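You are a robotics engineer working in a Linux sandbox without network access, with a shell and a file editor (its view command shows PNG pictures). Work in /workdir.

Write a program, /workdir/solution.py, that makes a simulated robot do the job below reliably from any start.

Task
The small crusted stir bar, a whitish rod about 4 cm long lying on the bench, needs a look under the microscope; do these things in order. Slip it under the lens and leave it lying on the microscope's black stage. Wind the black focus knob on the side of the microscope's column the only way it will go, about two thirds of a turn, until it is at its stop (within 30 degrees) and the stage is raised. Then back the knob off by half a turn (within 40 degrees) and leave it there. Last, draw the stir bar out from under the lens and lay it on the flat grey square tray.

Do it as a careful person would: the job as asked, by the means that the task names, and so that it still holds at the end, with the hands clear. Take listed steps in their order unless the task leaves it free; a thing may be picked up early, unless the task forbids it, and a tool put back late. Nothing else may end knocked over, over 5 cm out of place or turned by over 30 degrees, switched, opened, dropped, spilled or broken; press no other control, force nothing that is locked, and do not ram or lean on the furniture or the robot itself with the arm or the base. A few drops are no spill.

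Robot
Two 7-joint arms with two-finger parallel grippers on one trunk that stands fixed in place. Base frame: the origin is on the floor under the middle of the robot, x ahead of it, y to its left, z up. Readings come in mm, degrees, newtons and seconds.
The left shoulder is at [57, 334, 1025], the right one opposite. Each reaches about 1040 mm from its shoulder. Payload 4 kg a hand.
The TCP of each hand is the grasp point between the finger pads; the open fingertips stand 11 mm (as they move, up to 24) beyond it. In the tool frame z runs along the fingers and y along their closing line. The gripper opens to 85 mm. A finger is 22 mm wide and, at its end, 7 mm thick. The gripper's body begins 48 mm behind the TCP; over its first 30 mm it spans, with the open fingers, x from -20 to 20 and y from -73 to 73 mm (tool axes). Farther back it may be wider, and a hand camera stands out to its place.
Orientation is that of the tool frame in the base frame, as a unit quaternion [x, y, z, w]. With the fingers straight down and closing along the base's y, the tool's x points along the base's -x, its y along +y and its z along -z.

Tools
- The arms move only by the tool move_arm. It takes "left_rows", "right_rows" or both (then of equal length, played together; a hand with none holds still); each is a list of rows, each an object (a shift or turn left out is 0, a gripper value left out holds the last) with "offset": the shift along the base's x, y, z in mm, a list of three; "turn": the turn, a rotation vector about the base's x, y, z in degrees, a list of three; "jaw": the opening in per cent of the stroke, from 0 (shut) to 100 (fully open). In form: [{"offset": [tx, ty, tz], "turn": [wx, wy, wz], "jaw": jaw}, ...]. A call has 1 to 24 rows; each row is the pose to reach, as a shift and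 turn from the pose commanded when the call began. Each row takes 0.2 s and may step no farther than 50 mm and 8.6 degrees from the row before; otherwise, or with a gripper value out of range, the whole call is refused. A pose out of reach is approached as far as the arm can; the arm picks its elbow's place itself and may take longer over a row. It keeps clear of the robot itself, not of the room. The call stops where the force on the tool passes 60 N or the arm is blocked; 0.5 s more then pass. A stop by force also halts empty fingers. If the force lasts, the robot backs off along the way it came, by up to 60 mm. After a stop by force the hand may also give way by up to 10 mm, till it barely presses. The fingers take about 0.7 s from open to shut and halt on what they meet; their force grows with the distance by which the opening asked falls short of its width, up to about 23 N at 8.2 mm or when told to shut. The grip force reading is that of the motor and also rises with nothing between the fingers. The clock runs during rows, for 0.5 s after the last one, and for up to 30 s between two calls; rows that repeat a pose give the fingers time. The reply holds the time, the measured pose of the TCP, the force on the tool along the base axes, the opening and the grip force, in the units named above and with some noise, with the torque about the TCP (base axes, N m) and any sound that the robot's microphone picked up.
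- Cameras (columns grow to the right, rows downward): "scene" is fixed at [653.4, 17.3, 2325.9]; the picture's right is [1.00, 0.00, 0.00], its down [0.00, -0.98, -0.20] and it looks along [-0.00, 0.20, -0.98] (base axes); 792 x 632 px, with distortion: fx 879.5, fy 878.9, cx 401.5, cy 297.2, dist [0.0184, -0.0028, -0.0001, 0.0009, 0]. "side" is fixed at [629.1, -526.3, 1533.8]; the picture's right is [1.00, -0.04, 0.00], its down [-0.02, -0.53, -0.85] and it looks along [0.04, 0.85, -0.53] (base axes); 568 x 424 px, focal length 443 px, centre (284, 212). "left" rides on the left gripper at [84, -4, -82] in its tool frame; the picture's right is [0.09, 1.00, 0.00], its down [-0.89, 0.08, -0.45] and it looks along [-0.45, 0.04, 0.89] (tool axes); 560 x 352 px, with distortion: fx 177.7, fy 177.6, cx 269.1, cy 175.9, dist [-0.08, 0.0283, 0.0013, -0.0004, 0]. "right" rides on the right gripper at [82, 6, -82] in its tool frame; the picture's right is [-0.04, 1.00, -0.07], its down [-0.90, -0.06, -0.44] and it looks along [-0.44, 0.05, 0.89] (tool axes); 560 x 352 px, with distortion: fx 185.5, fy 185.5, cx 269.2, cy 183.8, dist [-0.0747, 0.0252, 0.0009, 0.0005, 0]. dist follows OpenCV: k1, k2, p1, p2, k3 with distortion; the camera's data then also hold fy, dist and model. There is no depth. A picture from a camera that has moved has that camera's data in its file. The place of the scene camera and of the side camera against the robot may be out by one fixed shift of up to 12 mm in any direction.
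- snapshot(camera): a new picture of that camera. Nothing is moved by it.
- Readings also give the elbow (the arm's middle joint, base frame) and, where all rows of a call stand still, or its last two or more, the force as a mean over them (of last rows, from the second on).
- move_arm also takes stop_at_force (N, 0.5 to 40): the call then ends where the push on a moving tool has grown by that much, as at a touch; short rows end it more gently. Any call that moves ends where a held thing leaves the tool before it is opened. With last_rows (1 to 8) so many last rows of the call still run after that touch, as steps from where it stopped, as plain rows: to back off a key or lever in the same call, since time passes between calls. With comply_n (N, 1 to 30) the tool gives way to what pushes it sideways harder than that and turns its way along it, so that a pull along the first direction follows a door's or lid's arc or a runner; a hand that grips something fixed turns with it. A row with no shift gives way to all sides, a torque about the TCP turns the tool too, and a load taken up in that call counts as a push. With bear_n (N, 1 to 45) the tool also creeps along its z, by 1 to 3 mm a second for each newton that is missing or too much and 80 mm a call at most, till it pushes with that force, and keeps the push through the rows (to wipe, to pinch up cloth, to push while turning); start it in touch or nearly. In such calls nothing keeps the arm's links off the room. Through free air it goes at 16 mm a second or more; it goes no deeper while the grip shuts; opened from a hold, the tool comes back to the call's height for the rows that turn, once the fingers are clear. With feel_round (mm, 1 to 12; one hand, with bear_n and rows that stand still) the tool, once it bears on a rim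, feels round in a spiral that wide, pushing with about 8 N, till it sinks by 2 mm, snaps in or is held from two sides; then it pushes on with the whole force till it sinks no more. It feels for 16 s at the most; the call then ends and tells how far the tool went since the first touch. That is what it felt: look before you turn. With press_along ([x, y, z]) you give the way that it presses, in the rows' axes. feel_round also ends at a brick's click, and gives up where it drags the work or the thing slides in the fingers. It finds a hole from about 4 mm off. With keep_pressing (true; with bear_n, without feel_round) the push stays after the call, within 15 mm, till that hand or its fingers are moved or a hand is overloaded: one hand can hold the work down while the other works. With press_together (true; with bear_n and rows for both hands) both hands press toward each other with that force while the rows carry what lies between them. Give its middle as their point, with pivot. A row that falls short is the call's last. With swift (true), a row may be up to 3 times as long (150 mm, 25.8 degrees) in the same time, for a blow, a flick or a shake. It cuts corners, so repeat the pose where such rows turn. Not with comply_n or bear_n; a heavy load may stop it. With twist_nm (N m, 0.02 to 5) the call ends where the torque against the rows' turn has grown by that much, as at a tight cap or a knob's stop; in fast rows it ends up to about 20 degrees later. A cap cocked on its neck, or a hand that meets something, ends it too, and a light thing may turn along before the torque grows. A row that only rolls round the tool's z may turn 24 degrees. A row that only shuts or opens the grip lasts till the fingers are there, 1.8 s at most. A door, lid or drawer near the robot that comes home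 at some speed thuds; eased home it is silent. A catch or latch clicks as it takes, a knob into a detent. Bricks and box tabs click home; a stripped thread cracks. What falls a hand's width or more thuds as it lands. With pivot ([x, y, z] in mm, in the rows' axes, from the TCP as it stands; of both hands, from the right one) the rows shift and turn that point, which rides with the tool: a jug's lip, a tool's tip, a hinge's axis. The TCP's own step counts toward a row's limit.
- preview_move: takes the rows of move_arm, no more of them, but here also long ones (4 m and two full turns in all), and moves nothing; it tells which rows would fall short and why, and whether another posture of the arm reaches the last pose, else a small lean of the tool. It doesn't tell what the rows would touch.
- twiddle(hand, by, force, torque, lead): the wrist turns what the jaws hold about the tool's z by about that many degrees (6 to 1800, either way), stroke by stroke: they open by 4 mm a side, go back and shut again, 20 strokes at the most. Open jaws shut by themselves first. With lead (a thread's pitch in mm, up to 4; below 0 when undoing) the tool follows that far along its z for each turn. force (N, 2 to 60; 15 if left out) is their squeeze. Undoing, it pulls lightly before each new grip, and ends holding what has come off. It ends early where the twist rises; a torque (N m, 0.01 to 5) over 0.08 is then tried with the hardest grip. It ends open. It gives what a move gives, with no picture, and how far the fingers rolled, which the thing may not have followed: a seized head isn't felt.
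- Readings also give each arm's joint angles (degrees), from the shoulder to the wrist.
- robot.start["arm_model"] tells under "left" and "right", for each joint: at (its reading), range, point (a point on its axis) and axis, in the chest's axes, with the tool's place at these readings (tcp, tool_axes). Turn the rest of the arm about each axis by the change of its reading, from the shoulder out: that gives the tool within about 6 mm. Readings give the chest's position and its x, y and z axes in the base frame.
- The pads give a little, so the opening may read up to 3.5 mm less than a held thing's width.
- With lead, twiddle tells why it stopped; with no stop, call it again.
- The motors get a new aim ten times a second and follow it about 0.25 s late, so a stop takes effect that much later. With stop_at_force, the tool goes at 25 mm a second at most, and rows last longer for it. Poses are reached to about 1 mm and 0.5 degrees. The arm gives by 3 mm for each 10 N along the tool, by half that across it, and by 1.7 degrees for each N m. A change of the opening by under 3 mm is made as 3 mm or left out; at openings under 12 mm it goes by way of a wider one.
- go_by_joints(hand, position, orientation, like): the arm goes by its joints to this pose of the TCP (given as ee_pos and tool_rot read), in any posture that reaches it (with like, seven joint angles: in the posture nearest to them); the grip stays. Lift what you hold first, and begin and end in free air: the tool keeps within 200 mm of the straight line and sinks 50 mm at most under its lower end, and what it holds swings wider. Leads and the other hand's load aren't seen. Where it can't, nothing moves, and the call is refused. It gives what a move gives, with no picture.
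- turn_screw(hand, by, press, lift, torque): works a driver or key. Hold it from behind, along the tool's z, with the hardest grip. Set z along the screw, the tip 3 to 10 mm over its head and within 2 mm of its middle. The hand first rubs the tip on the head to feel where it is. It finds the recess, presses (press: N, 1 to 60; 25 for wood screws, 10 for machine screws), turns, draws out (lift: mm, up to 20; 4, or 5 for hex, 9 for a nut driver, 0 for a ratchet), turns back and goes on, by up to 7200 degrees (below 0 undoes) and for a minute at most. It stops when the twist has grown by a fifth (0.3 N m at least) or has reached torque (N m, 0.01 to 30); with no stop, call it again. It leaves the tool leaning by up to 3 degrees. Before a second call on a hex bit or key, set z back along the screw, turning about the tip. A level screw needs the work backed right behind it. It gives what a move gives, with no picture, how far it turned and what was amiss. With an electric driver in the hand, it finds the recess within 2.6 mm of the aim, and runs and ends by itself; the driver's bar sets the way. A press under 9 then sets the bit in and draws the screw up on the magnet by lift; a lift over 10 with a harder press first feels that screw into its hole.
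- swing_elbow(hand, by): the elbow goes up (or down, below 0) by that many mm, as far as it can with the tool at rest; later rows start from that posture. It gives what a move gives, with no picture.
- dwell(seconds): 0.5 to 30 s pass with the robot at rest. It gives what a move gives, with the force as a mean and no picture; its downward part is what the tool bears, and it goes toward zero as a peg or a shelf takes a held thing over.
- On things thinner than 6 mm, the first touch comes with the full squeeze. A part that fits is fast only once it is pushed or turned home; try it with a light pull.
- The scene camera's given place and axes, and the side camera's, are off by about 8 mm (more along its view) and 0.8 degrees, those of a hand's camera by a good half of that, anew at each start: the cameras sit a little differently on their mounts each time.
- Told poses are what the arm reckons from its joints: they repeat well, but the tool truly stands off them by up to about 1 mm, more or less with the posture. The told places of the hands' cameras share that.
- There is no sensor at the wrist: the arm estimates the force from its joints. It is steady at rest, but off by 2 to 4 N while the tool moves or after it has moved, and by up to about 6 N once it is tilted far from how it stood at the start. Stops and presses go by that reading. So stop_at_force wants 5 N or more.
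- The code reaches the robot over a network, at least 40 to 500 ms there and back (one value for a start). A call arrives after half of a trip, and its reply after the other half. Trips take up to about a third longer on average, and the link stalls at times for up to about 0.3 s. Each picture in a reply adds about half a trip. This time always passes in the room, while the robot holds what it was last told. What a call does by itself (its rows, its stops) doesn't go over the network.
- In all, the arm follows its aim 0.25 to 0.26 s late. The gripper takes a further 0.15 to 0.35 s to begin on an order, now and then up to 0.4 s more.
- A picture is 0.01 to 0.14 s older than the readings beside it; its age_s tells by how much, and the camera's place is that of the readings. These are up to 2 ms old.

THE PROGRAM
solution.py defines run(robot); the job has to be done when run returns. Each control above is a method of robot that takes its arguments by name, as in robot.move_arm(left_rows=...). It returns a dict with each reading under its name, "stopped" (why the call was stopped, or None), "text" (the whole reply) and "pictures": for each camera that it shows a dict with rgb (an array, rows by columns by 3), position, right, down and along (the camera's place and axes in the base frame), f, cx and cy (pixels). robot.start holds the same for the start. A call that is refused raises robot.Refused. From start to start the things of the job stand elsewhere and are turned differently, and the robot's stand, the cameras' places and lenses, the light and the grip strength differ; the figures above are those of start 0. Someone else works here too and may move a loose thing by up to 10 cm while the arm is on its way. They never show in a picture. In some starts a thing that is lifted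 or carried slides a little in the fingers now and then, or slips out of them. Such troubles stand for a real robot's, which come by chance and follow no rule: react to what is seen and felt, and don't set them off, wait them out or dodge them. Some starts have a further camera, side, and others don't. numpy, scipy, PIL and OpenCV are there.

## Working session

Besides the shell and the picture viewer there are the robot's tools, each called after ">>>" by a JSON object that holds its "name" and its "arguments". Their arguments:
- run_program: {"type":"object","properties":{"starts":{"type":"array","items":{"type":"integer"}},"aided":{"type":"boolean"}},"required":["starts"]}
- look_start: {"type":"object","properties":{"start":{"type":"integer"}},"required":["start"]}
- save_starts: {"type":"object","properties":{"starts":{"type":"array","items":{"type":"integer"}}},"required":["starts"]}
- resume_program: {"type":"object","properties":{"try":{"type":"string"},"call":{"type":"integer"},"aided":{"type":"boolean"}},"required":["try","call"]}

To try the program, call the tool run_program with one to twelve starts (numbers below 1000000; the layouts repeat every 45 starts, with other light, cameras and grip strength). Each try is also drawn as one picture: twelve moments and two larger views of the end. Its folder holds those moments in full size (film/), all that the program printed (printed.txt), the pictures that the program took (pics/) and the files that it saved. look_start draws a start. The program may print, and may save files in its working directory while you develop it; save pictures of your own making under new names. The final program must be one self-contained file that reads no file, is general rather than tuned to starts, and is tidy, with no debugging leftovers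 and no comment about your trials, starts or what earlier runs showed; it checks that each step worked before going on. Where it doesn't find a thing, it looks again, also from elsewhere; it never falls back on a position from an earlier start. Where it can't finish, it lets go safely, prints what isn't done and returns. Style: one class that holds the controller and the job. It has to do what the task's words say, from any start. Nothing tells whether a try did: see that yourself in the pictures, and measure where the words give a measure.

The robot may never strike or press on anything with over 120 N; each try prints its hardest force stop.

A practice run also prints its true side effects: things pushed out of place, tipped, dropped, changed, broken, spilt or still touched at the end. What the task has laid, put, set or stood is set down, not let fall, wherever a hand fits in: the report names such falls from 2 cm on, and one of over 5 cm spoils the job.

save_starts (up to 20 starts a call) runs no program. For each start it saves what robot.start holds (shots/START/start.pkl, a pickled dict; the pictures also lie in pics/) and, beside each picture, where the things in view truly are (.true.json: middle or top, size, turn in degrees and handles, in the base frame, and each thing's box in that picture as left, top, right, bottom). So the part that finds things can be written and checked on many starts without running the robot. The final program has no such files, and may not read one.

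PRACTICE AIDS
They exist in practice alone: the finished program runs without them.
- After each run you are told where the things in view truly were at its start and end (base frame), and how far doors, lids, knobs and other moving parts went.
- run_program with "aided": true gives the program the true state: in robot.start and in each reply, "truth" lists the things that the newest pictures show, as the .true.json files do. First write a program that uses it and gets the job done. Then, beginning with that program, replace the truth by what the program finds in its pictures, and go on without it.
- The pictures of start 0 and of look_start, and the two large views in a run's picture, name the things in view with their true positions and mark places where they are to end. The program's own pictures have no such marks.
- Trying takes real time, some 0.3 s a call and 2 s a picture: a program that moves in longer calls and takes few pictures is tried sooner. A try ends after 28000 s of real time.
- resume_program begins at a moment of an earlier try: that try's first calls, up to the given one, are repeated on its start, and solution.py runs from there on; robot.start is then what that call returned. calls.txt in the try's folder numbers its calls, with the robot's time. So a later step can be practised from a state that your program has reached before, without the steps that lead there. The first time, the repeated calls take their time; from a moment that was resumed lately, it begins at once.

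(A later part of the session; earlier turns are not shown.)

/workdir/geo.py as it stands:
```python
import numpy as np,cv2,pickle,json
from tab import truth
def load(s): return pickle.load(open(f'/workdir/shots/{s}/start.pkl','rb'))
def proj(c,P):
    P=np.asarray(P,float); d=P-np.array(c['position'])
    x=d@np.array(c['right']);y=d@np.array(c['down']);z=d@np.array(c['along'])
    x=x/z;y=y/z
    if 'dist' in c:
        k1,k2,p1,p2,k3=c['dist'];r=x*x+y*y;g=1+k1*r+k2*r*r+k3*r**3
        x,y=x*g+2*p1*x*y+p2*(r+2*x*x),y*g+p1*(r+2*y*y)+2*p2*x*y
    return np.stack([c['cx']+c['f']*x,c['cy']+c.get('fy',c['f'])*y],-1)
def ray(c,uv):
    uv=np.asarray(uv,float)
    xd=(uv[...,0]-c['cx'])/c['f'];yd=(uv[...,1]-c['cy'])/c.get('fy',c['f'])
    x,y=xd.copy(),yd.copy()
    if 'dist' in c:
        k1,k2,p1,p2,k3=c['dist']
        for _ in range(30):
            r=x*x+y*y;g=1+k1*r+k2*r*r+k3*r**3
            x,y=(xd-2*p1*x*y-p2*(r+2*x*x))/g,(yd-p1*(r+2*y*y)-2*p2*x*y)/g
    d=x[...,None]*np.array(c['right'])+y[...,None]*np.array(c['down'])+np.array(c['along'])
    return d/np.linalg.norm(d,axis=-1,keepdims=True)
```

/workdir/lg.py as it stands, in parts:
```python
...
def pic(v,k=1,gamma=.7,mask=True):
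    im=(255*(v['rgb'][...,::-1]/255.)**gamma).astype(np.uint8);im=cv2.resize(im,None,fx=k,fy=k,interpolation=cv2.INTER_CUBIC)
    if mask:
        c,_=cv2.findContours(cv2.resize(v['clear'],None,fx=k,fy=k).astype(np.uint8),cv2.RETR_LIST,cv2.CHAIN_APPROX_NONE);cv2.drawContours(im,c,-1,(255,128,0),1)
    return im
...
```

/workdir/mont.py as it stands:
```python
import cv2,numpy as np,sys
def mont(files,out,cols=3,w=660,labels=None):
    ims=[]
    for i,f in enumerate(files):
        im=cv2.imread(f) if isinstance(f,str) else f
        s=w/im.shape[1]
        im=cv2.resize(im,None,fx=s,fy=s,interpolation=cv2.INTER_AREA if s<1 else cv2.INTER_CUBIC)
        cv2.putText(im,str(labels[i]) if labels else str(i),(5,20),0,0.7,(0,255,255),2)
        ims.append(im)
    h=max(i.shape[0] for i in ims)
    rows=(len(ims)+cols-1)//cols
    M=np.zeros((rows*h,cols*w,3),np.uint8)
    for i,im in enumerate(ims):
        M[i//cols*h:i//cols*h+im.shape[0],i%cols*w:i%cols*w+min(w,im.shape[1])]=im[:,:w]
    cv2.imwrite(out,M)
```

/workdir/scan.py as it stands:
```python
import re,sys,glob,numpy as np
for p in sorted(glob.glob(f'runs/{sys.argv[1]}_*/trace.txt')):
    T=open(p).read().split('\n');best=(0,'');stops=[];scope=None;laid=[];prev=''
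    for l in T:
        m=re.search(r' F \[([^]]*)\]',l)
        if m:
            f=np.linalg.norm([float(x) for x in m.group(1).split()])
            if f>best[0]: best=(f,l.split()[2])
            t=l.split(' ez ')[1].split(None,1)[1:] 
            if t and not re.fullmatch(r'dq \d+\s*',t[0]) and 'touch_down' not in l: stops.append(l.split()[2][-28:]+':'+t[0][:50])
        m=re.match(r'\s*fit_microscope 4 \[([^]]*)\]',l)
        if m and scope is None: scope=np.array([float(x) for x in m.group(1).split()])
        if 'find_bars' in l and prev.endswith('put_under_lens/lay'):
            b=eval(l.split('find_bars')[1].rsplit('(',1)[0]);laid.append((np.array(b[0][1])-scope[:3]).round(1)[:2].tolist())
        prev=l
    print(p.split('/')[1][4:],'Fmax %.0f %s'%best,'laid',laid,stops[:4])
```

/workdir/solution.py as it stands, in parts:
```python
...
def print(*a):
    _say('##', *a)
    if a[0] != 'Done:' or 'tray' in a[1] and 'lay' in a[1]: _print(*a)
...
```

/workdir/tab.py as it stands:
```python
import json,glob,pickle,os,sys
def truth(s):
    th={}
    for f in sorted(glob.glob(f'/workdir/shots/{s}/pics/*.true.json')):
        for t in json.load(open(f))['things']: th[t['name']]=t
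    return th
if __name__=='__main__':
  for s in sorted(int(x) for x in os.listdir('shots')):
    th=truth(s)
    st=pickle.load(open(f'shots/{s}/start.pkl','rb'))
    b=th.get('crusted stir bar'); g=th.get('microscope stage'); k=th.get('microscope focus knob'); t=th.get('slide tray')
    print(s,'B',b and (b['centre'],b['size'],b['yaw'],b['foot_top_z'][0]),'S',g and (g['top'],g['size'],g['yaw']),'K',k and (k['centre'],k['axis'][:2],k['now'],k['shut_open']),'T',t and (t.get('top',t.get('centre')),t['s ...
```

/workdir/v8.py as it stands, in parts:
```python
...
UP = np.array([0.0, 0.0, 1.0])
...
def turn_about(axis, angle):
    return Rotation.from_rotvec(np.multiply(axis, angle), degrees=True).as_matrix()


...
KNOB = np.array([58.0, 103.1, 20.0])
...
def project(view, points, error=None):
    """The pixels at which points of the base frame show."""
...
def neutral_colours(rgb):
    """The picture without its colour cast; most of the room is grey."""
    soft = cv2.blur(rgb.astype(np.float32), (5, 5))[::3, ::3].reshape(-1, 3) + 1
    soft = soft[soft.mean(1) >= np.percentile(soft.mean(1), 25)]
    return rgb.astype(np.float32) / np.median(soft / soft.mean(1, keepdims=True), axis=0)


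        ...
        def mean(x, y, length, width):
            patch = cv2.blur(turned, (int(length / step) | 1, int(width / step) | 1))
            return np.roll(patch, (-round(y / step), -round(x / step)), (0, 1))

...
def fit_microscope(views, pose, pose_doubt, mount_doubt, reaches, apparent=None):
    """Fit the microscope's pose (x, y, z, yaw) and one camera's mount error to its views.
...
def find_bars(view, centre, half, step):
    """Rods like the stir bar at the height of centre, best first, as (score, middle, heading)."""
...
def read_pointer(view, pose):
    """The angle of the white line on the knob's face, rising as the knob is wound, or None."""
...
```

>>> {"name": "run_program", "arguments": {"starts": [251,254,261]}}

```text
start 251: the program ran to its end; ended at 524 s after 267 calls; force stops 0; side effects: none; picture: runs/025_start251/film.png
truly, at the start (base frame, mm): crusted stir bar middle [723.0, 218.0, 852.0], turned -86.0 degrees; microscope stage top [929.0, -34.0, 978.0], turned -117.0 degrees; microscope focus knob middle [997.0, -128.0, 998.0], turned to -0.0 degrees (shut 0.0, open 240.0); slide tray top [621.0, -65.0, 852.0], turned 12.0 degrees; purple lens cloth middle [587.0, -228.0, 851.0], its own corners [[530.0, -295.0, 853.0], [648.0, -283.0, 851.0], [642.0, -165.0, 853.0], [524.0, -177.0, 851.0]], 100% lying open; slide tray middle [621.0, -65.0, 851.0], turned 12.0 degrees
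truly, at the end (base frame, mm): crusted stir bar middle [617.0, -69.0, 856.0], turned 165.0 degrees; microscope stage top [929.0, -34.0, 979.0], turned -117.0 degrees; microscope focus knob middle [997.0, -128.0, 998.0], turned to 62.1 degrees (shut 0.0, open 240.0); slide tray top [621.0, -65.0, 852.0], turned 12.0 degrees
truly, parts that move: microscope focus knob turns from 0 (shut) to 240 (open) degrees: -0 at the start, -0 to 239.1 on the way, 62.1 at the end; electroporator voltage dial turns from 0 (shut) to 240 (open) degrees: 0 at the start, 0 to 0 on the way, 0 at the end; electroporator pulse key slides from 0 (shut) to 2 (open) mm: -0 at the start, -0 to -0 on the way, -0 at the end; microscope capture key slides from 0 (shut) to 2 (open) mm: -0 at the start, -0 to -0 on the way, -0 at the end; microscope power switch turns from -10 (shut) to 10 (open) degrees: -10 at the start, -10 to -10 on the way, -10 at the end; microscope stage carriage slides from 0 (shut) to 4 (open) mm: -0 at the start, -0 to 4 on the way, 1 at the end; colony counter power switch turns from -10 (shut) to 10 (open) degrees: -10 at the start, -10 to -10 on the way, -10 at the end; electroporator lid turns from 0 (shut) to 92 (open) degrees: -0 at the start, -0 to -0 on the way, -0 at the end
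Done: lay the stir bar on the tray

start 254: the program ran to its end; ended at 520 s after 262 calls; force stops 0; side effects: none; picture: runs/025_start254/film.png
truly, at the start (base frame, mm): crusted stir bar middle [532.0, 405.0, 845.0], turned -69.0 degrees; microscope stage top [870.0, 125.0, 970.0], turned -112.0 degrees; microscope focus knob middle [947.0, 38.0, 990.0], turned to -0.0 degrees (shut 0.0, open 240.0); slide tray top [533.0, 101.0, 844.0], turned -17.0 degrees; purple lens cloth middle [548.0, -101.0, 844.0], its own corners [[499.0, -172.0, 846.0], [615.0, -149.0, 844.0], [597.0, -32.0, 845.0], [481.0, -56.0, 843.0]], 100% lying open; slide tray middle [533.0, 101.0, 843.0], turned -17.0 degrees; electroporation cuvette middle [564.0, -348.0, 865.0], turned -45.0 degrees; agar plate middle [552.0, 493.0, 848.0], turned -118.0 degrees
truly, at the end (base frame, mm): crusted stir bar middle [530.0, 100.0, 849.0], turned -153.0 degrees; microscope stage top [870.0, 125.0, 972.0], turned -112.0 degrees; microscope focus knob middle [947.0, 38.0, 990.0], turned to 63.5 degrees (shut 0.0, open 240.0); slide tray top [533.0, 101.0, 844.0], turned -17.0 degrees
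truly, parts that move: microscope focus knob turns from 0 (shut) to 240 (open) degrees: -0 at the start, -0 to 239.8 on the way, 63.5 at the end; colony counter power switch turns from -10 (shut) to 10 (open) degrees: -10 at the start, -10 to -10 on the way, -10 at the end; electroporator voltage dial turns from 0 (shut) to 240 (open) degrees: 0 at the start, 0 to 0 on the way, 0 at the end; electroporator pulse key slides from 0 (shut) to 2 (open) mm: -0 at the start, -0 to -0 on the way, -0 at the end; electroporator power switch turns from -10 (shut) to 10 (open) degrees: -10 at the start, -10 to -10 on the way, -10 at the end; microscope capture key slides from 0 (shut) to 2 (open) mm: -0 at the start, -0 to -0 on the way, -0 at the end; microscope power switch turns from -10 (shut) to 10 (open) degrees: -10 at the start, -10 to -10 on the way, -10 at the end; microscope stage carriage slides from 0 (shut) to 4 (open) mm: -0 at the start, -0 to 4 on the way, 1.1 at the end
Done: lay the stir bar on the tray

start 261: the program ran to its end; ended at 539 s after 279 calls; force stops 0; side effects: none; picture: runs/025_start261/film.png
truly, at the start (base frame, mm): crusted stir bar middle [627.0, 376.0, 861.0], turned 114.0 degrees; microscope stage top [871.0, 112.0, 986.0], turned -109.0 degrees; microscope focus knob middle [951.0, 30.0, 1006.0], turned to -0.0 degrees (shut 0.0, open 240.0); slide tray top [637.0, 90.0, 860.0], turned -11.0 degrees; purple lens cloth middle [561.0, -131.0, 860.0], its own corners [[515.0, -205.0, 862.0], [630.0, -175.0, 860.0], [607.0, -59.0, 861.0], [492.0, -89.0, 859.0]], 100% lying open; slide tray middle [637.0, 90.0, 859.0], turned -11.0 degrees
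truly, at the end (base frame, mm): crusted stir bar middle [636.0, 92.0, 865.0], turned 138.0 degrees; microscope stage top [871.0, 112.0, 988.0], turned -109.0 degrees; microscope focus knob middle [952.0, 30.0, 1006.0], turned to 63.5 degrees (shut 0.0, open 240.0); slide tray top [637.0, 90.0, 860.0], turned -11.0 degrees
truly, parts that move: microscope focus knob turns from 0 (shut) to 240 (open) degrees: -0 at the start, -0 to 240 on the way, 63.5 at the end; colony counter power switch turns from -10 (shut) to 10 (open) degrees: -10 at the start, -10 to -10 on the way, -10 at the end; electroporator voltage dial turns from 0 (shut) to 240 (open) degrees: 0 at the start, 0 to 0 on the way, 0 at the end; electroporator pulse key slides from 0 (shut) to 2 (open) mm: -0 at the start, -0 to -0 on the way, -0 at the end; electroporator power switch turns from -10 (shut) to 10 (open) degrees: -10 at the start, -10 to -10 on the way, -10 at the end; microscope capture key slides from 0 (shut) to 2 (open) mm: -0 at the start, -0 to -0 on the way, -0 at the end; microscope power switch turns from -10 (shut) to 10 (open) degrees: -10 at the start, -10 to -10 on the way, -10 at the end; microscope stage carriage slides from 0 (shut) to 4 (open) mm: -0 at the start, -0 to 4 on the way, 1.1 at the end
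Trying again: the stir bar slipped out of the fingers.
Done: lay the stir bar on the tray
```

```bash
cd /workdir && python scan.py 025 | cut -c1-110; sed -n 1,22p main.py; awk 'length>120' main.py | wc -l; grep -n -i "trial\|debug\|start [0-9]\|truth\|open(\|pickle\|TODO" main.py | grep -v "is_in_the_open"; python - <<'E'
import ast,re
s=open('/workdir/main.py').read();t=ast.parse(s)
names=[n.name for n in ast.walk(t) if isinstance(n,ast.FunctionDef)]+[x.id for n in t.body if isinstance(n,ast.Assign) for g in n.targets for x in ast.walk(g) if isinstance(x,ast.Name)]+[a.asname or a.name for n in t.body if isinstance(n,(ast.Import,ast.ImportFrom)) for a in n.names]
print('unused',[n for n in names if len(re.findall(r'\b'+n+r'\b',s))<2])
E
cp main.py solution.py; cp main.py v8.py; wc -l solution.py
```

```text
start251 Fmax 8 back_knob_off/stroke/set_jaws laid [[0.4, -0.8]] ['wind_knob/stroke:stopped in row 5 (right ha
start254 Fmax 7 back_knob_off/stroke laid [[0.4, -0.2]] ['wind_knob/stroke:stopped in row 5 (right hand): the 
start261 Fmax 10 wind_knob/stroke laid [[-0.7, 0.6]] ['lens/put_down/lay/enter/move:stopped in row 16 (left ha
"""Lay a stir bar under a microscope's lens, work the focus knob, and put the bar on a tray.

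Lengths are in mm and angles in degrees. The microscope's own frame has its origin on the
lowered stage right under the lens, x to its right (the knob's side), y to its back, z up.
"""
import collections
import functools
import itertools

import cv2
import numpy as np
from scipy.ndimage import distance_transform_edt, gaussian_filter1d, map_coordinates
from scipy.optimize import least_squares
from scipy.spatial import ConvexHull
from scipy.spatial.transform import Rotation

HANDS = {"left": 1, "right": -1}
UP = np.array([0.0, 0.0, 1.0])


# ---------------------------------------------------------------- geometry

0
376:            line, trials = sight_line(view, centre), []
384:                trials.append((match[best], *(points[best, 0] - BLUE_KEY @ frames[best]), yaws[best]))
385:            guesses.append(max(trials))
unused ['__init__']
1324 solution.py
```

>>> {"name": "run_program", "arguments": {"starts": [1013,2048,3177,4291,5360,6402,7519,8634,9741,10856,11963,12078]}}

```text
start 1013: the program ran to its end; ended at 502 s after 262 calls; force stops 0; side effects: none; picture: runs/026_start1013/film.png
truly, at the start (base frame, mm): crusted stir bar middle [642.0, 349.0, 852.0], turned -63.0 degrees; microscope stage top [885.0, 49.0, 978.0], turned -115.0 degrees; microscope focus knob middle [955.0, -43.0, 998.0], turned to -0.0 degrees (shut 0.0, open 240.0); slide tray top [536.0, 38.0, 852.0], turned 9.0 degrees; purple lens cloth middle [549.0, -156.0, 851.0], its own corners [[495.0, -224.0, 853.0], [612.0, -208.0, 851.0], [602.0, -91.0, 853.0], [485.0, -106.0, 851.0]], 100% lying open; electroporation cuvette middle [529.0, -299.0, 872.0], turned -113.0 degrees; slide tray middle [536.0, 38.0, 851.0], turned 9.0 degrees
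truly, at the end (base frame, mm): crusted stir bar middle [537.0, 37.0, 856.0], turned -67.0 degrees; microscope stage top [885.0, 49.0, 979.0], turned -115.0 degrees; microscope focus knob middle [955.0, -43.0, 998.0], turned to 63.2 degrees (shut 0.0, open 240.0); slide tray top [536.0, 38.0, 852.0], turned 9.0 degrees
truly, parts that move: microscope focus knob turns from 0 (shut) to 240 (open) degrees: -0 at the start, -0 to 240 on the way, 63.2 at the end; electroporator voltage dial turns from 0 (shut) to 240 (open) degrees: 0 at the start, 0 to 0 on the way, 0 at the end; electroporator pulse key slides from 0 (shut) to 2 (open) mm: -0 at the start, -0 to -0 on the way, -0 at the end; electroporator power switch turns from -10 (shut) to 10 (open) degrees: -10 at the start, -10 to -10 on the way, -10 at the end; microscope capture key slides from 0 (shut) to 2 (open) mm: -0 at the start, -0 to -0 on the way, -0 at the end; colony counter power switch turns from -10 (shut) to 10 (open) degrees: -10 at the start, -10 to -10 on the way, -10 at the end; microscope power switch turns from -10 (shut) to 10 (open) degrees: -10 at the start, -10 to -10 on the way, -10 at the end; microscope stage carriage slides from 0 (shut) to 4 (open) mm: -0 at the start, -0 to 4 on the way, 1.1 at the end
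Done: find the microscope
Done: lay the stir bar under the lens
Done: wind the focus knob to its stop
Done: back the knob off by half a turn
Done: lay the stir bar on the tray

start 2048: the program ran to its end; ended at 519 s after 251 calls; force stops 0; side effects: none; picture: runs/026_start2048/film.png
truly, at the start (base frame, mm): crusted stir bar middle [642.0, 349.0, 852.0], turned -63.0 degrees; microscope stage top [885.0, 49.0, 978.0], turned -115.0 degrees; microscope focus knob middle [955.0, -43.0, 998.0], turned to -0.0 degrees (shut 0.0, open 240.0); slide tray top [536.0, 38.0, 852.0], turned 9.0 degrees; purple lens cloth middle [549.0, -156.0, 851.0], its own corners [[495.0, -224.0, 853.0], [612.0, -208.0, 851.0], [602.0, -91.0, 853.0], [485.0, -106.0, 851.0]], 100% lying open; electroporation cuvette middle [529.0, -299.0, 872.0], turned -113.0 degrees; slide tray middle [536.0, 38.0, 851.0], turned 9.0 degrees; agar plate middle [586.0, 450.0, 856.0], turned -86.0 degrees; agar plate middle [743.0, 339.0, 887.0], turned 86.0 degrees; agar plate middle [745.0, 337.0, 871.0], turned 49.0 degrees
truly, at the end (base frame, mm): crusted stir bar middle [535.0, 40.0, 856.0], turned -66.0 degrees; microscope stage top [885.0, 49.0, 979.0], turned -115.0 degrees; microscope focus knob middle [955.0, -43.0, 998.0], turned to 63.0 degrees (shut 0.0, open 240.0); slide tray top [536.0, 38.0, 852.0], turned 9.0 degrees
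truly, parts that move: microscope focus knob turns from 0 (shut) to 240 (open) degrees: -0 at the start, -0 to 238.5 on the way, 63 at the end; electroporator voltage dial turns from 0 (shut) to 240 (open) degrees: 0 at the start, 0 to 0 on the way, 0 at the end; electroporator pulse key slides from 0 (shut) to 2 (open) mm: -0 at the start, -0 to -0 on the way, -0 at the end; electroporator power switch turns from -10 (shut) to 10 (open) degrees: -10 at the start, -10 to -10 on the way, -10 at the end; colony counter power switch turns from -10 (shut) to 10 (open) degrees: -10 at the start, -10 to -10 on the way, -10 at the end; colony counter magnifier turns from 0 (shut) to 100 (open) degrees: 0 at the start, 0 to 0 on the way, 0 at the end; microscope capture key slides from 0 (shut) to 2 (open) mm: -0 at the start, -0 to -0 on the way, -0 at the end; microscope power switch turns from -10 (shut) to 10 (open) degrees: -10 at the start, -10 to -10 on the way, -10 at the end
Done: find the microscope
Trying again: the stir bar slipped out of the fingers.
Done: lay the stir bar under the lens
Done: wind the focus knob to its stop
Done: back the knob off by half a turn
Done: lay the stir bar on the tray

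start 3177: the program ran to its end; ended at 571 s after 275 calls; force stops 0; side effects: none; picture: runs/026_start3177/film.png
truly, at the start (base frame, mm): crusted stir bar middle [473.0, 153.0, 860.0], turned -104.0 degrees; microscope stage top [898.0, -4.0, 986.0], turned -110.0 degrees; microscope focus knob middle [977.0, -89.0, 1006.0], turned to -0.0 degrees (shut 0.0, open 240.0); slide tray top [618.0, -24.0, 860.0], turned 5.0 degrees; purple lens cloth middle [583.0, -240.0, 859.0], its own corners [[536.0, -313.0, 862.0], [651.0, -286.0, 859.0], [630.0, -170.0, 861.0], [515.0, -197.0, 859.0]], 100% lying open; slide tray middle [618.0, -24.0, 859.0], turned 5.0 degrees
truly, at the end (base frame, mm): crusted stir bar middle [613.0, -27.0, 864.0], turned -33.0 degrees; microscope stage top [898.0, -4.0, 987.0], turned -110.0 degrees; microscope focus knob middle [977.0, -89.0, 1006.0], turned to 58.2 degrees (shut 0.0, open 240.0); slide tray top [618.0, -24.0, 860.0], turned 5.0 degrees
truly, parts that move: microscope focus knob turns from 0 (shut) to 240 (open) degrees: -0 at the start, -0 to 238.6 on the way, 58.2 at the end; colony counter power switch turns from -10 (shut) to 10 (open) degrees: -10 at the start, -10 to -10 on the way, -10 at the end; electroporator voltage dial turns from 0 (shut) to 240 (open) degrees: 0 at the start, 0 to 0 on the way, 0 at the end; microscope power switch turns from -10 (shut) to 10 (open) degrees: -10 at the start, -10 to -10 on the way, -10 at the end; microscope capture key slides from 0 (shut) to 2 (open) mm: -0 at the start, -0 to -0 on the way, -0 at the end; microscope stage carriage slides from 0 (shut) to 4 (open) mm: -0 at the start, -0 to 4 on the way, 1 at the end; first microscope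 bench cabinet top drawer slides from 0 (shut) to 430 (open) mm: 0 at the start, 0 to 0 on the way, 0 at the end; second microscope bench cabinet drawer slides from 0 (shut) to 430 (open) mm: 0 at the start, 0 to 0 on the way, 0 at the end
Done: find the microscope
Done: lay the stir bar under the lens
Done: wind the focus knob to its stop
Done: back the knob off by half a turn
Trying again: the stir bar isn't where it was.
Done: lay the stir bar on the tray

start 4291: the program ran to its end; ended at 564 s after 271 calls; force stops 0; side effects: none; picture: runs/026_start4291/film.png
truly, at the start (base frame, mm): crusted stir bar middle [697.0, 324.0, 849.0], turned 100.0 degrees; microscope stage top [869.0, 90.0, 975.0], turned -113.0 degrees; microscope focus knob middle [944.0, 1.0, 995.0], turned to -0.0 degrees (shut 0.0, open 240.0); slide tray top [598.0, 63.0, 849.0], turned 1.0 degrees; purple lens cloth middle [543.0, -130.0, 848.0], its own corners [[491.0, -200.0, 851.0], [608.0, -179.0, 848.0], [593.0, -62.0, 850.0], [476.0, -83.0, 848.0]], 100% lying open; slide tray middle [598.0, 63.0, 848.0], turned 1.0 degrees; electroporation cuvette middle [614.0, -283.0, 870.0], turned -100.0 degrees
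truly, at the end (base frame, mm): crusted stir bar middle [596.0, 58.0, 853.0], turned 128.0 degrees; microscope stage top [869.0, 90.0, 976.0], turned -113.0 degrees; microscope focus knob middle [944.0, 1.0, 995.0], turned to 63.1 degrees (shut 0.0, open 240.0); slide tray top [599.0, 62.0, 849.0], turned 1.0 degrees
truly, parts that move: microscope focus knob turns from 0 (shut) to 240 (open) degrees: -0 at the start, -0 to 63.2 on the way, 63.1 at the end; colony counter power switch turns from -10 (shut) to 10 (open) degrees: -10 at the start, -10 to -10 on the way, -10 at the end; electroporator voltage dial turns from 0 (shut) to 240 (open) degrees: 0 at the start, 0 to 0 on the way, 0 at the end; electroporator pulse key slides from 0 (shut) to 2 (open) mm: -0 at the start, -0 to -0 on the way, -0 at the end; electroporator power switch turns from -10 (shut) to 10 (open) degrees: -10 at the start, -10 to -10 on the way, -10 at the end; microscope capture key slides from 0 (shut) to 2 (open) mm: -0 at the start, -0 to -0 on the way, -0 at the end; colony counter magnifier turns from 0 (shut) to 100 (open) degrees: 0 at the start, 0 to 0 on the way, 0 at the end; microscope power switch turns from -10 (shut) to 10 (open) degrees: -10 at the start, -10 to -10 on the way, -10 at the end
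Done: find the microscope
Done: lay the stir bar under the lens
Done: wind the focus knob to its stop
Done: back the knob off by half a turn
Trying again: the stir bar isn't where it was.
Done: lay the stir bar on the tray

start 5360: the program ran to its end; ended at 519 s after 260 calls; force stops 0; side effects: none; picture: runs/026_start5360/film.png
truly, at the start (base frame, mm): crusted stir bar middle [747.0, 236.0, 853.0], turned 159.0 degrees; microscope stage top [873.0, 6.0, 979.0], turned -118.0 degrees; microscope focus knob middle [940.0, -88.0, 999.0], turned to -0.0 degrees (shut 0.0, open 240.0); slide tray top [602.0, 7.0, 853.0], turned 2.0 degrees; purple lens cloth middle [529.0, -183.0, 852.0], its own corners [[471.0, -249.0, 854.0], [589.0, -238.0, 852.0], [585.0, -120.0, 853.0], [467.0, -131.0, 852.0]], 100% lying open
truly, at the end (base frame, mm): crusted stir bar middle [600.0, 7.0, 857.0], turned 129.0 degrees; microscope stage top [873.0, 6.0, 980.0], turned -118.0 degrees; microscope focus knob middle [940.0, -88.0, 999.0], turned to 64.6 degrees (shut 0.0, open 240.0); slide tray top [602.0, 7.0, 853.0], turned 2.0 degrees
truly, parts that move: microscope focus knob turns from 0 (shut) to 240 (open) degrees: -0 at the start, -0 to 240 on the way, 64.6 at the end; electroporator voltage dial turns from 0 (shut) to 240 (open) degrees: 0 at the start, 0 to 0 on the way, 0 at the end; electroporator pulse key slides from 0 (shut) to 2 (open) mm: -0 at the start, -0 to -0 on the way, -0 at the end; electroporator power switch turns from -10 (shut) to 10 (open) degrees: -10 at the start, -10 to -10 on the way, -10 at the end; microscope capture key slides from 0 (shut) to 2 (open) mm: -0 at the start, -0 to -0 on the way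, -0 at the end; microscope power switch turns from -10 (shut) to 10 (open) degrees: -10 at the start, -10 to -10 on the way, -10 at the end; colony counter power switch turns from -10 (shut) to 10 (open) degrees: -10 at the start, -10 to -10 on the way, -10 at the end; microscope stage carriage slides from 0 (shut) to 4 (open) mm: -0 at the start, -0 to 4 on the way, 1.1 at the end
Done: find the microscope
Trying again: the stir bar slipped out of the fingers.
Done: lay the stir bar under the lens
Done: wind the focus knob to its stop
Done: back the knob off by half a turn
Done: lay the stir bar on the tray

start 6402: the program ran to its end; ended at 450 s after 248 calls; force stops 0; side effects: none; picture: runs/026_start6402/film.png
truly, at the start (base frame, mm): crusted stir bar middle [725.0, 323.0, 846.0], turned 57.0 degrees; microscope stage top [959.0, 40.0, 972.0], turned -117.0 degrees; microscope focus knob middle [1028.0, -53.0, 992.0], turned to -0.0 degrees (shut 0.0, open 240.0); slide tray top [600.0, 49.0, 846.0], turned 12.0 degrees
truly, at the end (base frame, mm): crusted stir bar middle [601.0, 47.0, 850.0], turned -53.0 degrees; microscope stage top [959.0, 40.0, 973.0], turned -117.0 degrees; microscope focus knob middle [1028.0, -53.0, 992.0], turned to 65.5 degrees (shut 0.0, open 240.0); slide tray top [600.0, 49.0, 846.0], turned 12.0 degrees
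truly, parts that move: microscope focus knob turns from 0 (shut) to 240 (open) degrees: -0 at the start, -0 to 240 on the way, 65.5 at the end; electroporator voltage dial turns from 0 (shut) to 240 (open) degrees: 0 at the start, 0 to 0 on the way, 0 at the end; electroporator pulse key slides from 0 (shut) to 2 (open) mm: -0 at the start, -0 to -0 on the way, -0 at the end; colony counter power switch turns from -10 (shut) to 10 (open) degrees: -10 at the start, -10 to -10 on the way, -10 at the end; microscope capture key slides from 0 (shut) to 2 (open) mm: -0 at the start, -0 to -0 on the way, -0 at the end; colony counter magnifier turns from 0 (shut) to 100 (open) degrees: 0 at the start, 0 to 0 on the way, 0 at the end; microscope power switch turns from -10 (shut) to 10 (open) degrees: -10 at the start, -10 to -10 on the way, -10 at the end; microscope stage carriage slides from 0 (shut) to 4 (open) mm: -0 at the start, -0 to 4 on the way, 1.1 at the end
Done: find the microscope
Done: lay the stir bar under the lens
Done: wind the focus knob to its stop
Done: back the knob off by half a turn
Done: lay the stir bar on the tray

start 7519: the program ran to its end; ended at 518 s after 293 calls; force stops 0; side effects: none; picture: runs/026_start7519/film.png
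truly, at the start (base frame, mm): crusted stir bar middle [743.0, 384.0, 850.0], turned 178.0 degrees; microscope stage top [947.0, 123.0, 976.0], turned -109.0 degrees; microscope focus knob middle [1027.0, 40.0, 996.0], turned to -0.0 degrees (shut 0.0, open 240.0); slide tray top [645.0, 126.0, 850.0], turned 19.0 degrees; purple lens cloth middle [635.0, -116.0, 849.0], its own corners [[588.0, -190.0, 852.0], [703.0, -162.0, 849.0], [681.0, -46.0, 851.0], [566.0, -74.0, 849.0]], 100% lying open
truly, at the end (base frame, mm): crusted stir bar middle [645.0, 125.0, 854.0], turned 141.0 degrees; microscope stage top [947.0, 123.0, 977.0], turned -109.0 degrees; microscope focus knob middle [1027.0, 40.0, 996.0], turned to 61.9 degrees (shut 0.0, open 240.0); slide tray top [645.0, 126.0, 850.0], turned 19.0 degrees
truly, parts that move: microscope focus knob turns from 0 (shut) to 240 (open) degrees: -0 at the start, -0 to 239.3 on the way, 61.9 at the end; microscope capture key slides from 0 (shut) to 2 (open) mm: -0 at the start, -0 to -0 on the way, -0 at the end; microscope power switch turns from -10 (shut) to 10 (open) degrees: -10 at the start, -10 to -10 on the way, -10 at the end; microscope stage carriage slides from 0 (shut) to 4 (open) mm: -0 at the start, -0 to 4 on the way, 1 at the end; colony counter power switch turns from -10 (shut) to 10 (open) degrees: -10 at the start, -10 to -10 on the way, -10 at the end; colony counter pressure pad slides from 0 (shut) to 2 (open) mm: -0 at the start, -0 to -0 on the way, -0 at the end; second microscope bench cabinet drawer slides from 0 (shut) to 430 (open) mm: 0 at the start, 0 to 0 on the way, 0 at the end; electroporator voltage dial turns from 0 (shut) to 240 (open) degrees: 0 at the start, 0 to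 0 on the way, 0 at the end
Done: find the microscope
Done: lay the stir bar under the lens
Done: wind the focus knob to its stop
Done: back the knob off by half a turn
Done: lay the stir bar on the tray

start 8634: the program ran to its end; ended at 522 s after 256 calls; force stops 0; side effects: none; picture: runs/026_start8634/film.png
truly, at the start (base frame, mm): crusted stir bar middle [515.0, 252.0, 847.0], turned -56.0 degrees; microscope stage top [900.0, 106.0, 973.0], turned -111.0 degrees; microscope focus knob middle [977.0, 20.0, 993.0], turned to -0.0 degrees (shut 0.0, open 240.0); slide tray top [677.0, 80.0, 847.0], turned -13.0 degrees; purple lens cloth middle [581.0, -125.0, 846.0], its own corners [[532.0, -197.0, 848.0], [648.0, -172.0, 846.0], [629.0, -55.0, 847.0], [513.0, -81.0, 846.0]], 100% lying open; electroporation cuvette middle [553.0, -344.0, 867.0], turned -96.0 degrees; slide tray middle [677.0, 80.0, 846.0], turned -13.0 degrees; agar plate middle [621.0, 477.0, 850.0], turned -83.0 degrees
truly, at the end (base frame, mm): crusted stir bar middle [675.0, 78.0, 851.0], turned -22.0 degrees; microscope stage top [900.0, 106.0, 974.0], turned -111.0 degrees; microscope focus knob middle [977.0, 20.0, 993.0], turned to 61.8 degrees (shut 0.0, open 240.0); slide tray top [677.0, 80.0, 847.0], turned -13.0 degrees
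truly, parts that move: microscope focus knob turns from 0 (shut) to 240 (open) degrees: -0 at the start, -0 to 239.3 on the way, 61.8 at the end; colony counter power switch turns from -10 (shut) to 10 (open) degrees: -10 at the start, -10 to -10 on the way, -10 at the end; electroporator voltage dial turns from 0 (shut) to 240 (open) degrees: 0 at the start, 0 to 0 on the way, 0 at the end; electroporator pulse key slides from 0 (shut) to 2 (open) mm: -0 at the start, -0 to -0 on the way, -0 at the end; microscope capture key slides from 0 (shut) to 2 (open) mm: -0 at the start, -0 to -0 on the way, -0 at the end; microscope power switch turns from -10 (shut) to 10 (open) degrees: -10 at the start, -10 to -10 on the way, -10 at the end; microscope stage carriage slides from 0 (shut) to 4 (open) mm: -0 at the start, -0 to 4 on the way, 1 at the end; colony counter magnifier turns from 0 (shut) to 100 (open) degrees: 0 at the start, 0 to 0 on the way, 0 at the end
Done: find the microscope
Done: lay the stir bar under the lens
Done: wind the focus knob to its stop
Done: back the knob off by half a turn
Trying again: the stir bar isn't where it was.
Done: lay the stir bar on the tray

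start 9741: the program ran to its end; ended at 429 s after 243 calls; force stops 0; side effects: none; picture: runs/026_start9741/film.png
truly, at the start (base frame, mm): crusted stir bar middle [614.0, 259.0, 855.0], turned -151.0 degrees; microscope stage top [901.0, 144.0, 981.0], turned -106.0 degrees; microscope focus knob middle [985.0, 65.0, 1001.0], turned to -0.0 degrees (shut 0.0, open 240.0); slide tray top [562.0, 84.0, 855.0], turned 11.0 degrees; slide tray middle [562.0, 84.0, 854.0], turned 11.0 degrees; agar plate middle [529.0, 449.0, 859.0], turned -82.0 degrees; purple lens cloth middle [603.0, -113.0, 854.0], its own corners [[560.0, -189.0, 857.0], [673.0, -154.0, 854.0], [645.0, -39.0, 856.0], [531.0, -74.0, 854.0]], 100% lying open
truly, at the end (base frame, mm): crusted stir bar middle [558.0, 84.0, 859.0], turned 119.0 degrees; microscope stage top [901.0, 144.0, 982.0], turned -106.0 degrees; microscope focus knob middle [985.0, 65.0, 1001.0], turned to 63.4 degrees (shut 0.0, open 240.0); slide tray top [562.0, 84.0, 855.0], turned 11.0 degrees
truly, parts that move: microscope focus knob turns from 0 (shut) to 240 (open) degrees: -0 at the start, -0 to 239.5 on the way, 63.4 at the end; colony counter power switch turns from -10 (shut) to 10 (open) degrees: -10 at the start, -10 to -10 on the way, -10 at the end; electroporator voltage dial turns from 0 (shut) to 240 (open) degrees: 0 at the start, 0 to 0 on the way, 0 at the end; microscope capture key slides from 0 (shut) to 2 (open) mm: -0 at the start, -0 to -0 on the way, -0 at the end; microscope power switch turns from -10 (shut) to 10 (open) degrees: -10 at the start, -10 to -10 on the way, -10 at the end; microscope stage carriage slides from 0 (shut) to 4 (open) mm: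 -0 at the start, -0 to 4 on the way, 1.1 at the end; second microscope bench cabinet drawer slides from 0 (shut) to 430 (open) mm: 0 at the start, 0 to 0 on the way, 0 at the end; electroporator lid turns from 0 (shut) to 92 (open) degrees: -0 at the start, -0 to -0 on the way, -0 at the end
Done: find the microscope
Done: lay the stir bar under the lens
Done: wind the focus knob to its stop
Done: back the knob off by half a turn
Done: lay the stir bar on the tray

start 10856: the program ran to its end; ended at 552 s after 275 calls; force stops 0; side effects: none; picture: runs/026_start10856/film.png
truly, at the start (base frame, mm): crusted stir bar middle [456.0, 415.0, 845.0], turned -159.0 degrees; microscope stage top [889.0, 195.0, 971.0], turned -106.0 degrees; microscope focus knob middle [973.0, 115.0, 991.0], turned to -0.0 degrees (shut 0.0, open 240.0); slide tray top [530.0, 142.0, 845.0], turned 1.0 degrees; purple lens cloth middle [590.0, -60.0, 844.0], its own corners [[547.0, -136.0, 847.0], [660.0, -102.0, 844.0], [632.0, 13.0, 846.0], [519.0, -22.0, 844.0]], 100% lying open; electroporation cuvette middle [590.0, -219.0, 866.0], turned -136.0 degrees; slide tray middle [530.0, 142.0, 844.0], turned 1.0 degrees
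truly, at the end (base frame, mm): crusted stir bar middle [527.0, 137.0, 849.0], turned 113.0 degrees; microscope stage top [889.0, 195.0, 972.0], turned -106.0 degrees; microscope focus knob middle [973.0, 115.0, 991.0], turned to 63.0 degrees (shut 0.0, open 240.0); slide tray top [530.0, 142.0, 845.0], turned 1.0 degrees; agar plate middle [510.0, 559.0, 849.0], turned -48.0 degrees
truly, parts that move: microscope focus knob turns from 0 (shut) to 240 (open) degrees: -0 at the start, -0 to 239.8 on the way, 63 at the end; electroporator voltage dial turns from 0 (shut) to 240 (open) degrees: 0 at the start, 0 to 0 on the way, 0 at the end; colony counter power switch turns from -10 (shut) to 10 (open) degrees: -10 at the start, -10 to -10 on the way, -10 at the end; microscope capture key slides from 0 (shut) to 2 (open) mm: -0 at the start, -0 to -0 on the way, -0 at the end; microscope power switch turns from -10 (shut) to 10 (open) degrees: -10 at the start, -10 to -10 on the way, -10 at the end; microscope stage carriage slides from 0 (shut) to 4 (open) mm: -0 at the start, -0 to 4 on the way, 1.1 at the end; first microscope bench cabinet top drawer slides from 0 (shut) to 430 (open) mm: 0 at the start, 0 to 0 on the way, 0 at the end; second microscope bench cabinet drawer slides from 0 (shut) to 430 (open) mm: 0 at the start, 0 to 0 on the way, 0 at the end
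Done: find the microscope
Trying again: the stir bar isn't where it was.
Done: lay the stir bar under the lens
Done: wind the focus knob to its stop
Done: back the knob off by half a turn
Done: lay the stir bar on the tray

start 11963: the program ran to its end; ended at 533 s after 259 calls; force stops 0; side effects: none; picture: runs/026_start11963/film.png
truly, at the start (base frame, mm): crusted stir bar middle [496.0, 181.0, 848.0], turned 179.0 degrees; microscope stage top [886.0, 42.0, 974.0], turned -115.0 degrees; microscope focus knob middle [957.0, -48.0, 994.0], turned to -0.0 degrees (shut 0.0, open 240.0); slide tray top [576.0, 81.0, 848.0], turned -6.0 degrees; purple lens cloth middle [552.0, -165.0, 847.0], its own corners [[498.0, -234.0, 849.0], [615.0, -217.0, 847.0], [604.0, -99.0, 849.0], [487.0, -116.0, 847.0]], 100% lying open; slide tray middle [576.0, 81.0, 847.0], turned -6.0 degrees; electroporation cuvette middle [558.0, -411.0, 868.0], turned -52.0 degrees; agar plate middle [589.0, 426.0, 852.0], turned -108.0 degrees
truly, at the end (base frame, mm): crusted stir bar middle [576.0, 80.0, 852.0], turned 99.0 degrees; microscope stage top [886.0, 42.0, 975.0], turned -115.0 degrees; microscope focus knob middle [957.0, -48.0, 994.0], turned to 62.8 degrees (shut 0.0, open 240.0); slide tray top [576.0, 81.0, 848.0], turned -6.0 degrees
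truly, parts that move: microscope focus knob turns from 0 (shut) to 240 (open) degrees: -0 at the start, -0 to 240 on the way, 62.8 at the end; electroporator voltage dial turns from 0 (shut) to 240 (open) degrees: 0 at the start, 0 to 0 on the way, 0 at the end; electroporator pulse key slides from 0 (shut) to 2 (open) mm: -0 at the start, -0 to -0 on the way, -0 at the end; electroporator power switch turns from -10 (shut) to 10 (open) degrees: -10 at the start, -10 to -10 on the way, -10 at the end; microscope capture key slides from 0 (shut) to 2 (open) mm: -0 at the start, -0 to -0 on the way, -0 at the end; microscope power switch turns from -10 (shut) to 10 (open) degrees: -10 at the start, -10 to -10 on the way, -10 at the end; microscope stage carriage slides from 0 (shut) to 4 (open) mm: -0 at the start, -0 to 4 on the way, 1 at the end; colony counter power switch turns from -10 (shut) to 10 (open) degrees: -10 at the start, -10 to -10 on the way, -10 at the end
Done: find the microscope
Done: lay the stir bar under the lens
Done: wind the focus knob to its stop
Done: back the knob off by half a turn
Done: lay the stir bar on the tray

start 12078: the program ran to its end; ended at 487 s after 264 calls; force stops 0; side effects: none; picture: runs/026_start12078/film.png
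truly, at the start (base frame, mm): crusted stir bar middle [690.0, 285.0, 850.0], turned 163.0 degrees; microscope stage top [886.0, 47.0, 976.0], turned -113.0 degrees; microscope focus knob middle [960.0, -41.0, 996.0], turned to -0.0 degrees (shut 0.0, open 240.0); slide tray top [528.0, 25.0, 850.0], turned 0.0 degrees; purple lens cloth middle [559.0, -172.0, 849.0], its own corners [[508.0, -242.0, 852.0], [624.0, -221.0, 849.0], [610.0, -104.0, 851.0], [493.0, -125.0, 849.0]], 100% lying open; slide tray middle [528.0, 25.0, 849.0], turned 0.0 degrees; agar plate middle [527.0, 369.0, 854.0], turned -65.0 degrees; electroporation cuvette middle [548.0, -392.0, 871.0], turned -70.0 degrees; microscope power switch middle [760.0, 22.0, 883.0], turned to -10.0 degrees (shut -10.0, open 10.0)
truly, at the end (base frame, mm): crusted stir bar middle [526.0, 22.0, 854.0], turned 111.0 degrees; microscope stage top [886.0, 47.0, 977.0], turned -113.0 degrees; microscope focus knob middle [960.0, -41.0, 996.0], turned to 62.6 degrees (shut 0.0, open 240.0); slide tray top [528.0, 25.0, 850.0], turned 0.0 degrees
truly, parts that move: microscope focus knob turns from 0 (shut) to 240 (open) degrees: -0 at the start, -0 to 239 on the way, 62.6 at the end; microscope power switch turns from -10 (shut) to 10 (open) degrees: -10 at the start, -10 to -10 on the way, -10 at the end; colony counter power switch turns from -10 (shut) to 10 (open) degrees: -10 at the start, -10 to -10 on the way, -10 at the end; electroporator voltage dial turns from 0 (shut) to 240 (open) degrees: 0 at the start, 0 to 0 on the way, 0 at the end; electroporator pulse key slides from 0 (shut) to 2 (open) mm: -0 at the start, -0 to -0 on the way, -0 at the end; electroporator power switch turns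 from -10 (shut) to 10 (open) degrees: -10 at the start, -10 to -10 on the way, -10 at the end; microscope capture key slides from 0 (shut) to 2 (open) mm: -0 at the start, -0 to -0 on the way, -0 at the end; microscope stage carriage slides from 0 (shut) to 4 (open) mm: -0 at the start, -0 to 4 on the way, 1 at the end
Done: find the microscope
Trying again: the stir bar isn't where it was.
Done: lay the stir bar under the lens
Done: wind the focus knob to its stop
Done: back the knob off by half a turn
Done: lay the stir bar on the tray
```

```bash
cd /workdir && export OMP_NUM_THREADS=1 OPENBLAS_NUM_THREADS=1 && cat > ver.py <<'E'
from lg import *
import glob,json,sys
from geo import truth
ims=[];lab=[]
for d in sorted(glob.glob(f'runs/{sys.argv[1]}_*'),key=lambda d:int(d.split('start')[1])):
    n=int(d.split('start')[1]);t=truth(n%45)['microscope stage'];s=np.append(t['top'],t['yaw']);F=turn_about(UP,s[3]);A=[];bars=[];knob=False
    for p in sorted(glob.glob(d+'/pics/*.png'),key=lambda p:int(p.split('/')[-1].split('_')[0])):
        if not p.endswith(('left.png','right.png')): continue
        v=json.load(open(p[:-3]+'json'));v={k:np.array(x) if isinstance(x,list) else x for k,x in v.items()};eye=(v['position']-s[:3])@F
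        at_knob=np.linalg.norm(eye-KNOB)<140;near=np.linalg.norm(eye)<290 and eye[1]<-60 and eye[2]>100 and (s[:3]-v['position'])@v['along']>.9*np.linalg.norm(eye)
        if not(at_knob or near): continue
        v['rgb']=cv2.imread(p)[...,::-1];v.update(mount=np.zeros(6),stage_rise=1.*knob,colour=neutral_colours(v['rgb']));v['grey']=v['colour'].mean(2);v['clear']=np.ones(v['grey'].shape,np.float32)
        pose=fit_microscope([v],s,8,0,(16,8,3,2))[0]
        if at_knob: A.append(read_pointer(v,pose));knob=True
        else:
            b=[x for x in find_bars(v,pose[:3]+(4+knob)*UP,60,1.) if x[0]>.75]
            if b: bars.append((knob,np.linalg.norm((b[0][1]-pose[:3])[:2]),v,pose))
    a=(np.array([x for x in A if x is not None])-A[0]+30)%360-30;pre=[b for b in bars if not b[0]][0];post=[b for b in bars if b[0]][0]
    print(n,'bar off axis before %.0f after %.0f mm; wound %.0f, backed off %.0f'%(pre[1],post[1],a.max(),a.max()-a[-1]))
    v=post[2];c=(project(v,post[3][None,:3]+10*UP)[0]*3).astype(int);ims.append(pic(v,3,.7,False)[max(c[1]-110,0):c[1]+110,c[0]-160:c[0]+160]);lab.append(str(n))
mont(ims,'my/v.png',6,200,lab)
E
python ver.py 026
```

```text
1013 bar off axis before 9 after 1 mm; wound 242, backed off 180
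2048 bar off axis before 1 after 1 mm; wound 246, backed off 186
3177 bar off axis before 1 after 1 mm; wound 242, backed off 184
4291 bar off axis before 1 after 1 mm; wound 246, backed off 186
5360 bar off axis before 1 after 1 mm; wound 242, backed off 180
6402 bar off axis before 2 after 2 mm; wound 242, backed off 180
7519 bar off axis before 0 after 1 mm; wound 240, backed off 178
8634 bar off axis before 3 after 3 mm; wound 252, backed off 192
9741 bar off axis before 2 after 1 mm; wound 240, backed off 178
10856 bar off axis before 1 after 1 mm; wound 240, backed off 180
11963 bar off axis before 0 after 1 mm; wound 242, backed off 182
12078 bar off axis before 0 after 0 mm; wound 242, backed off 182
```

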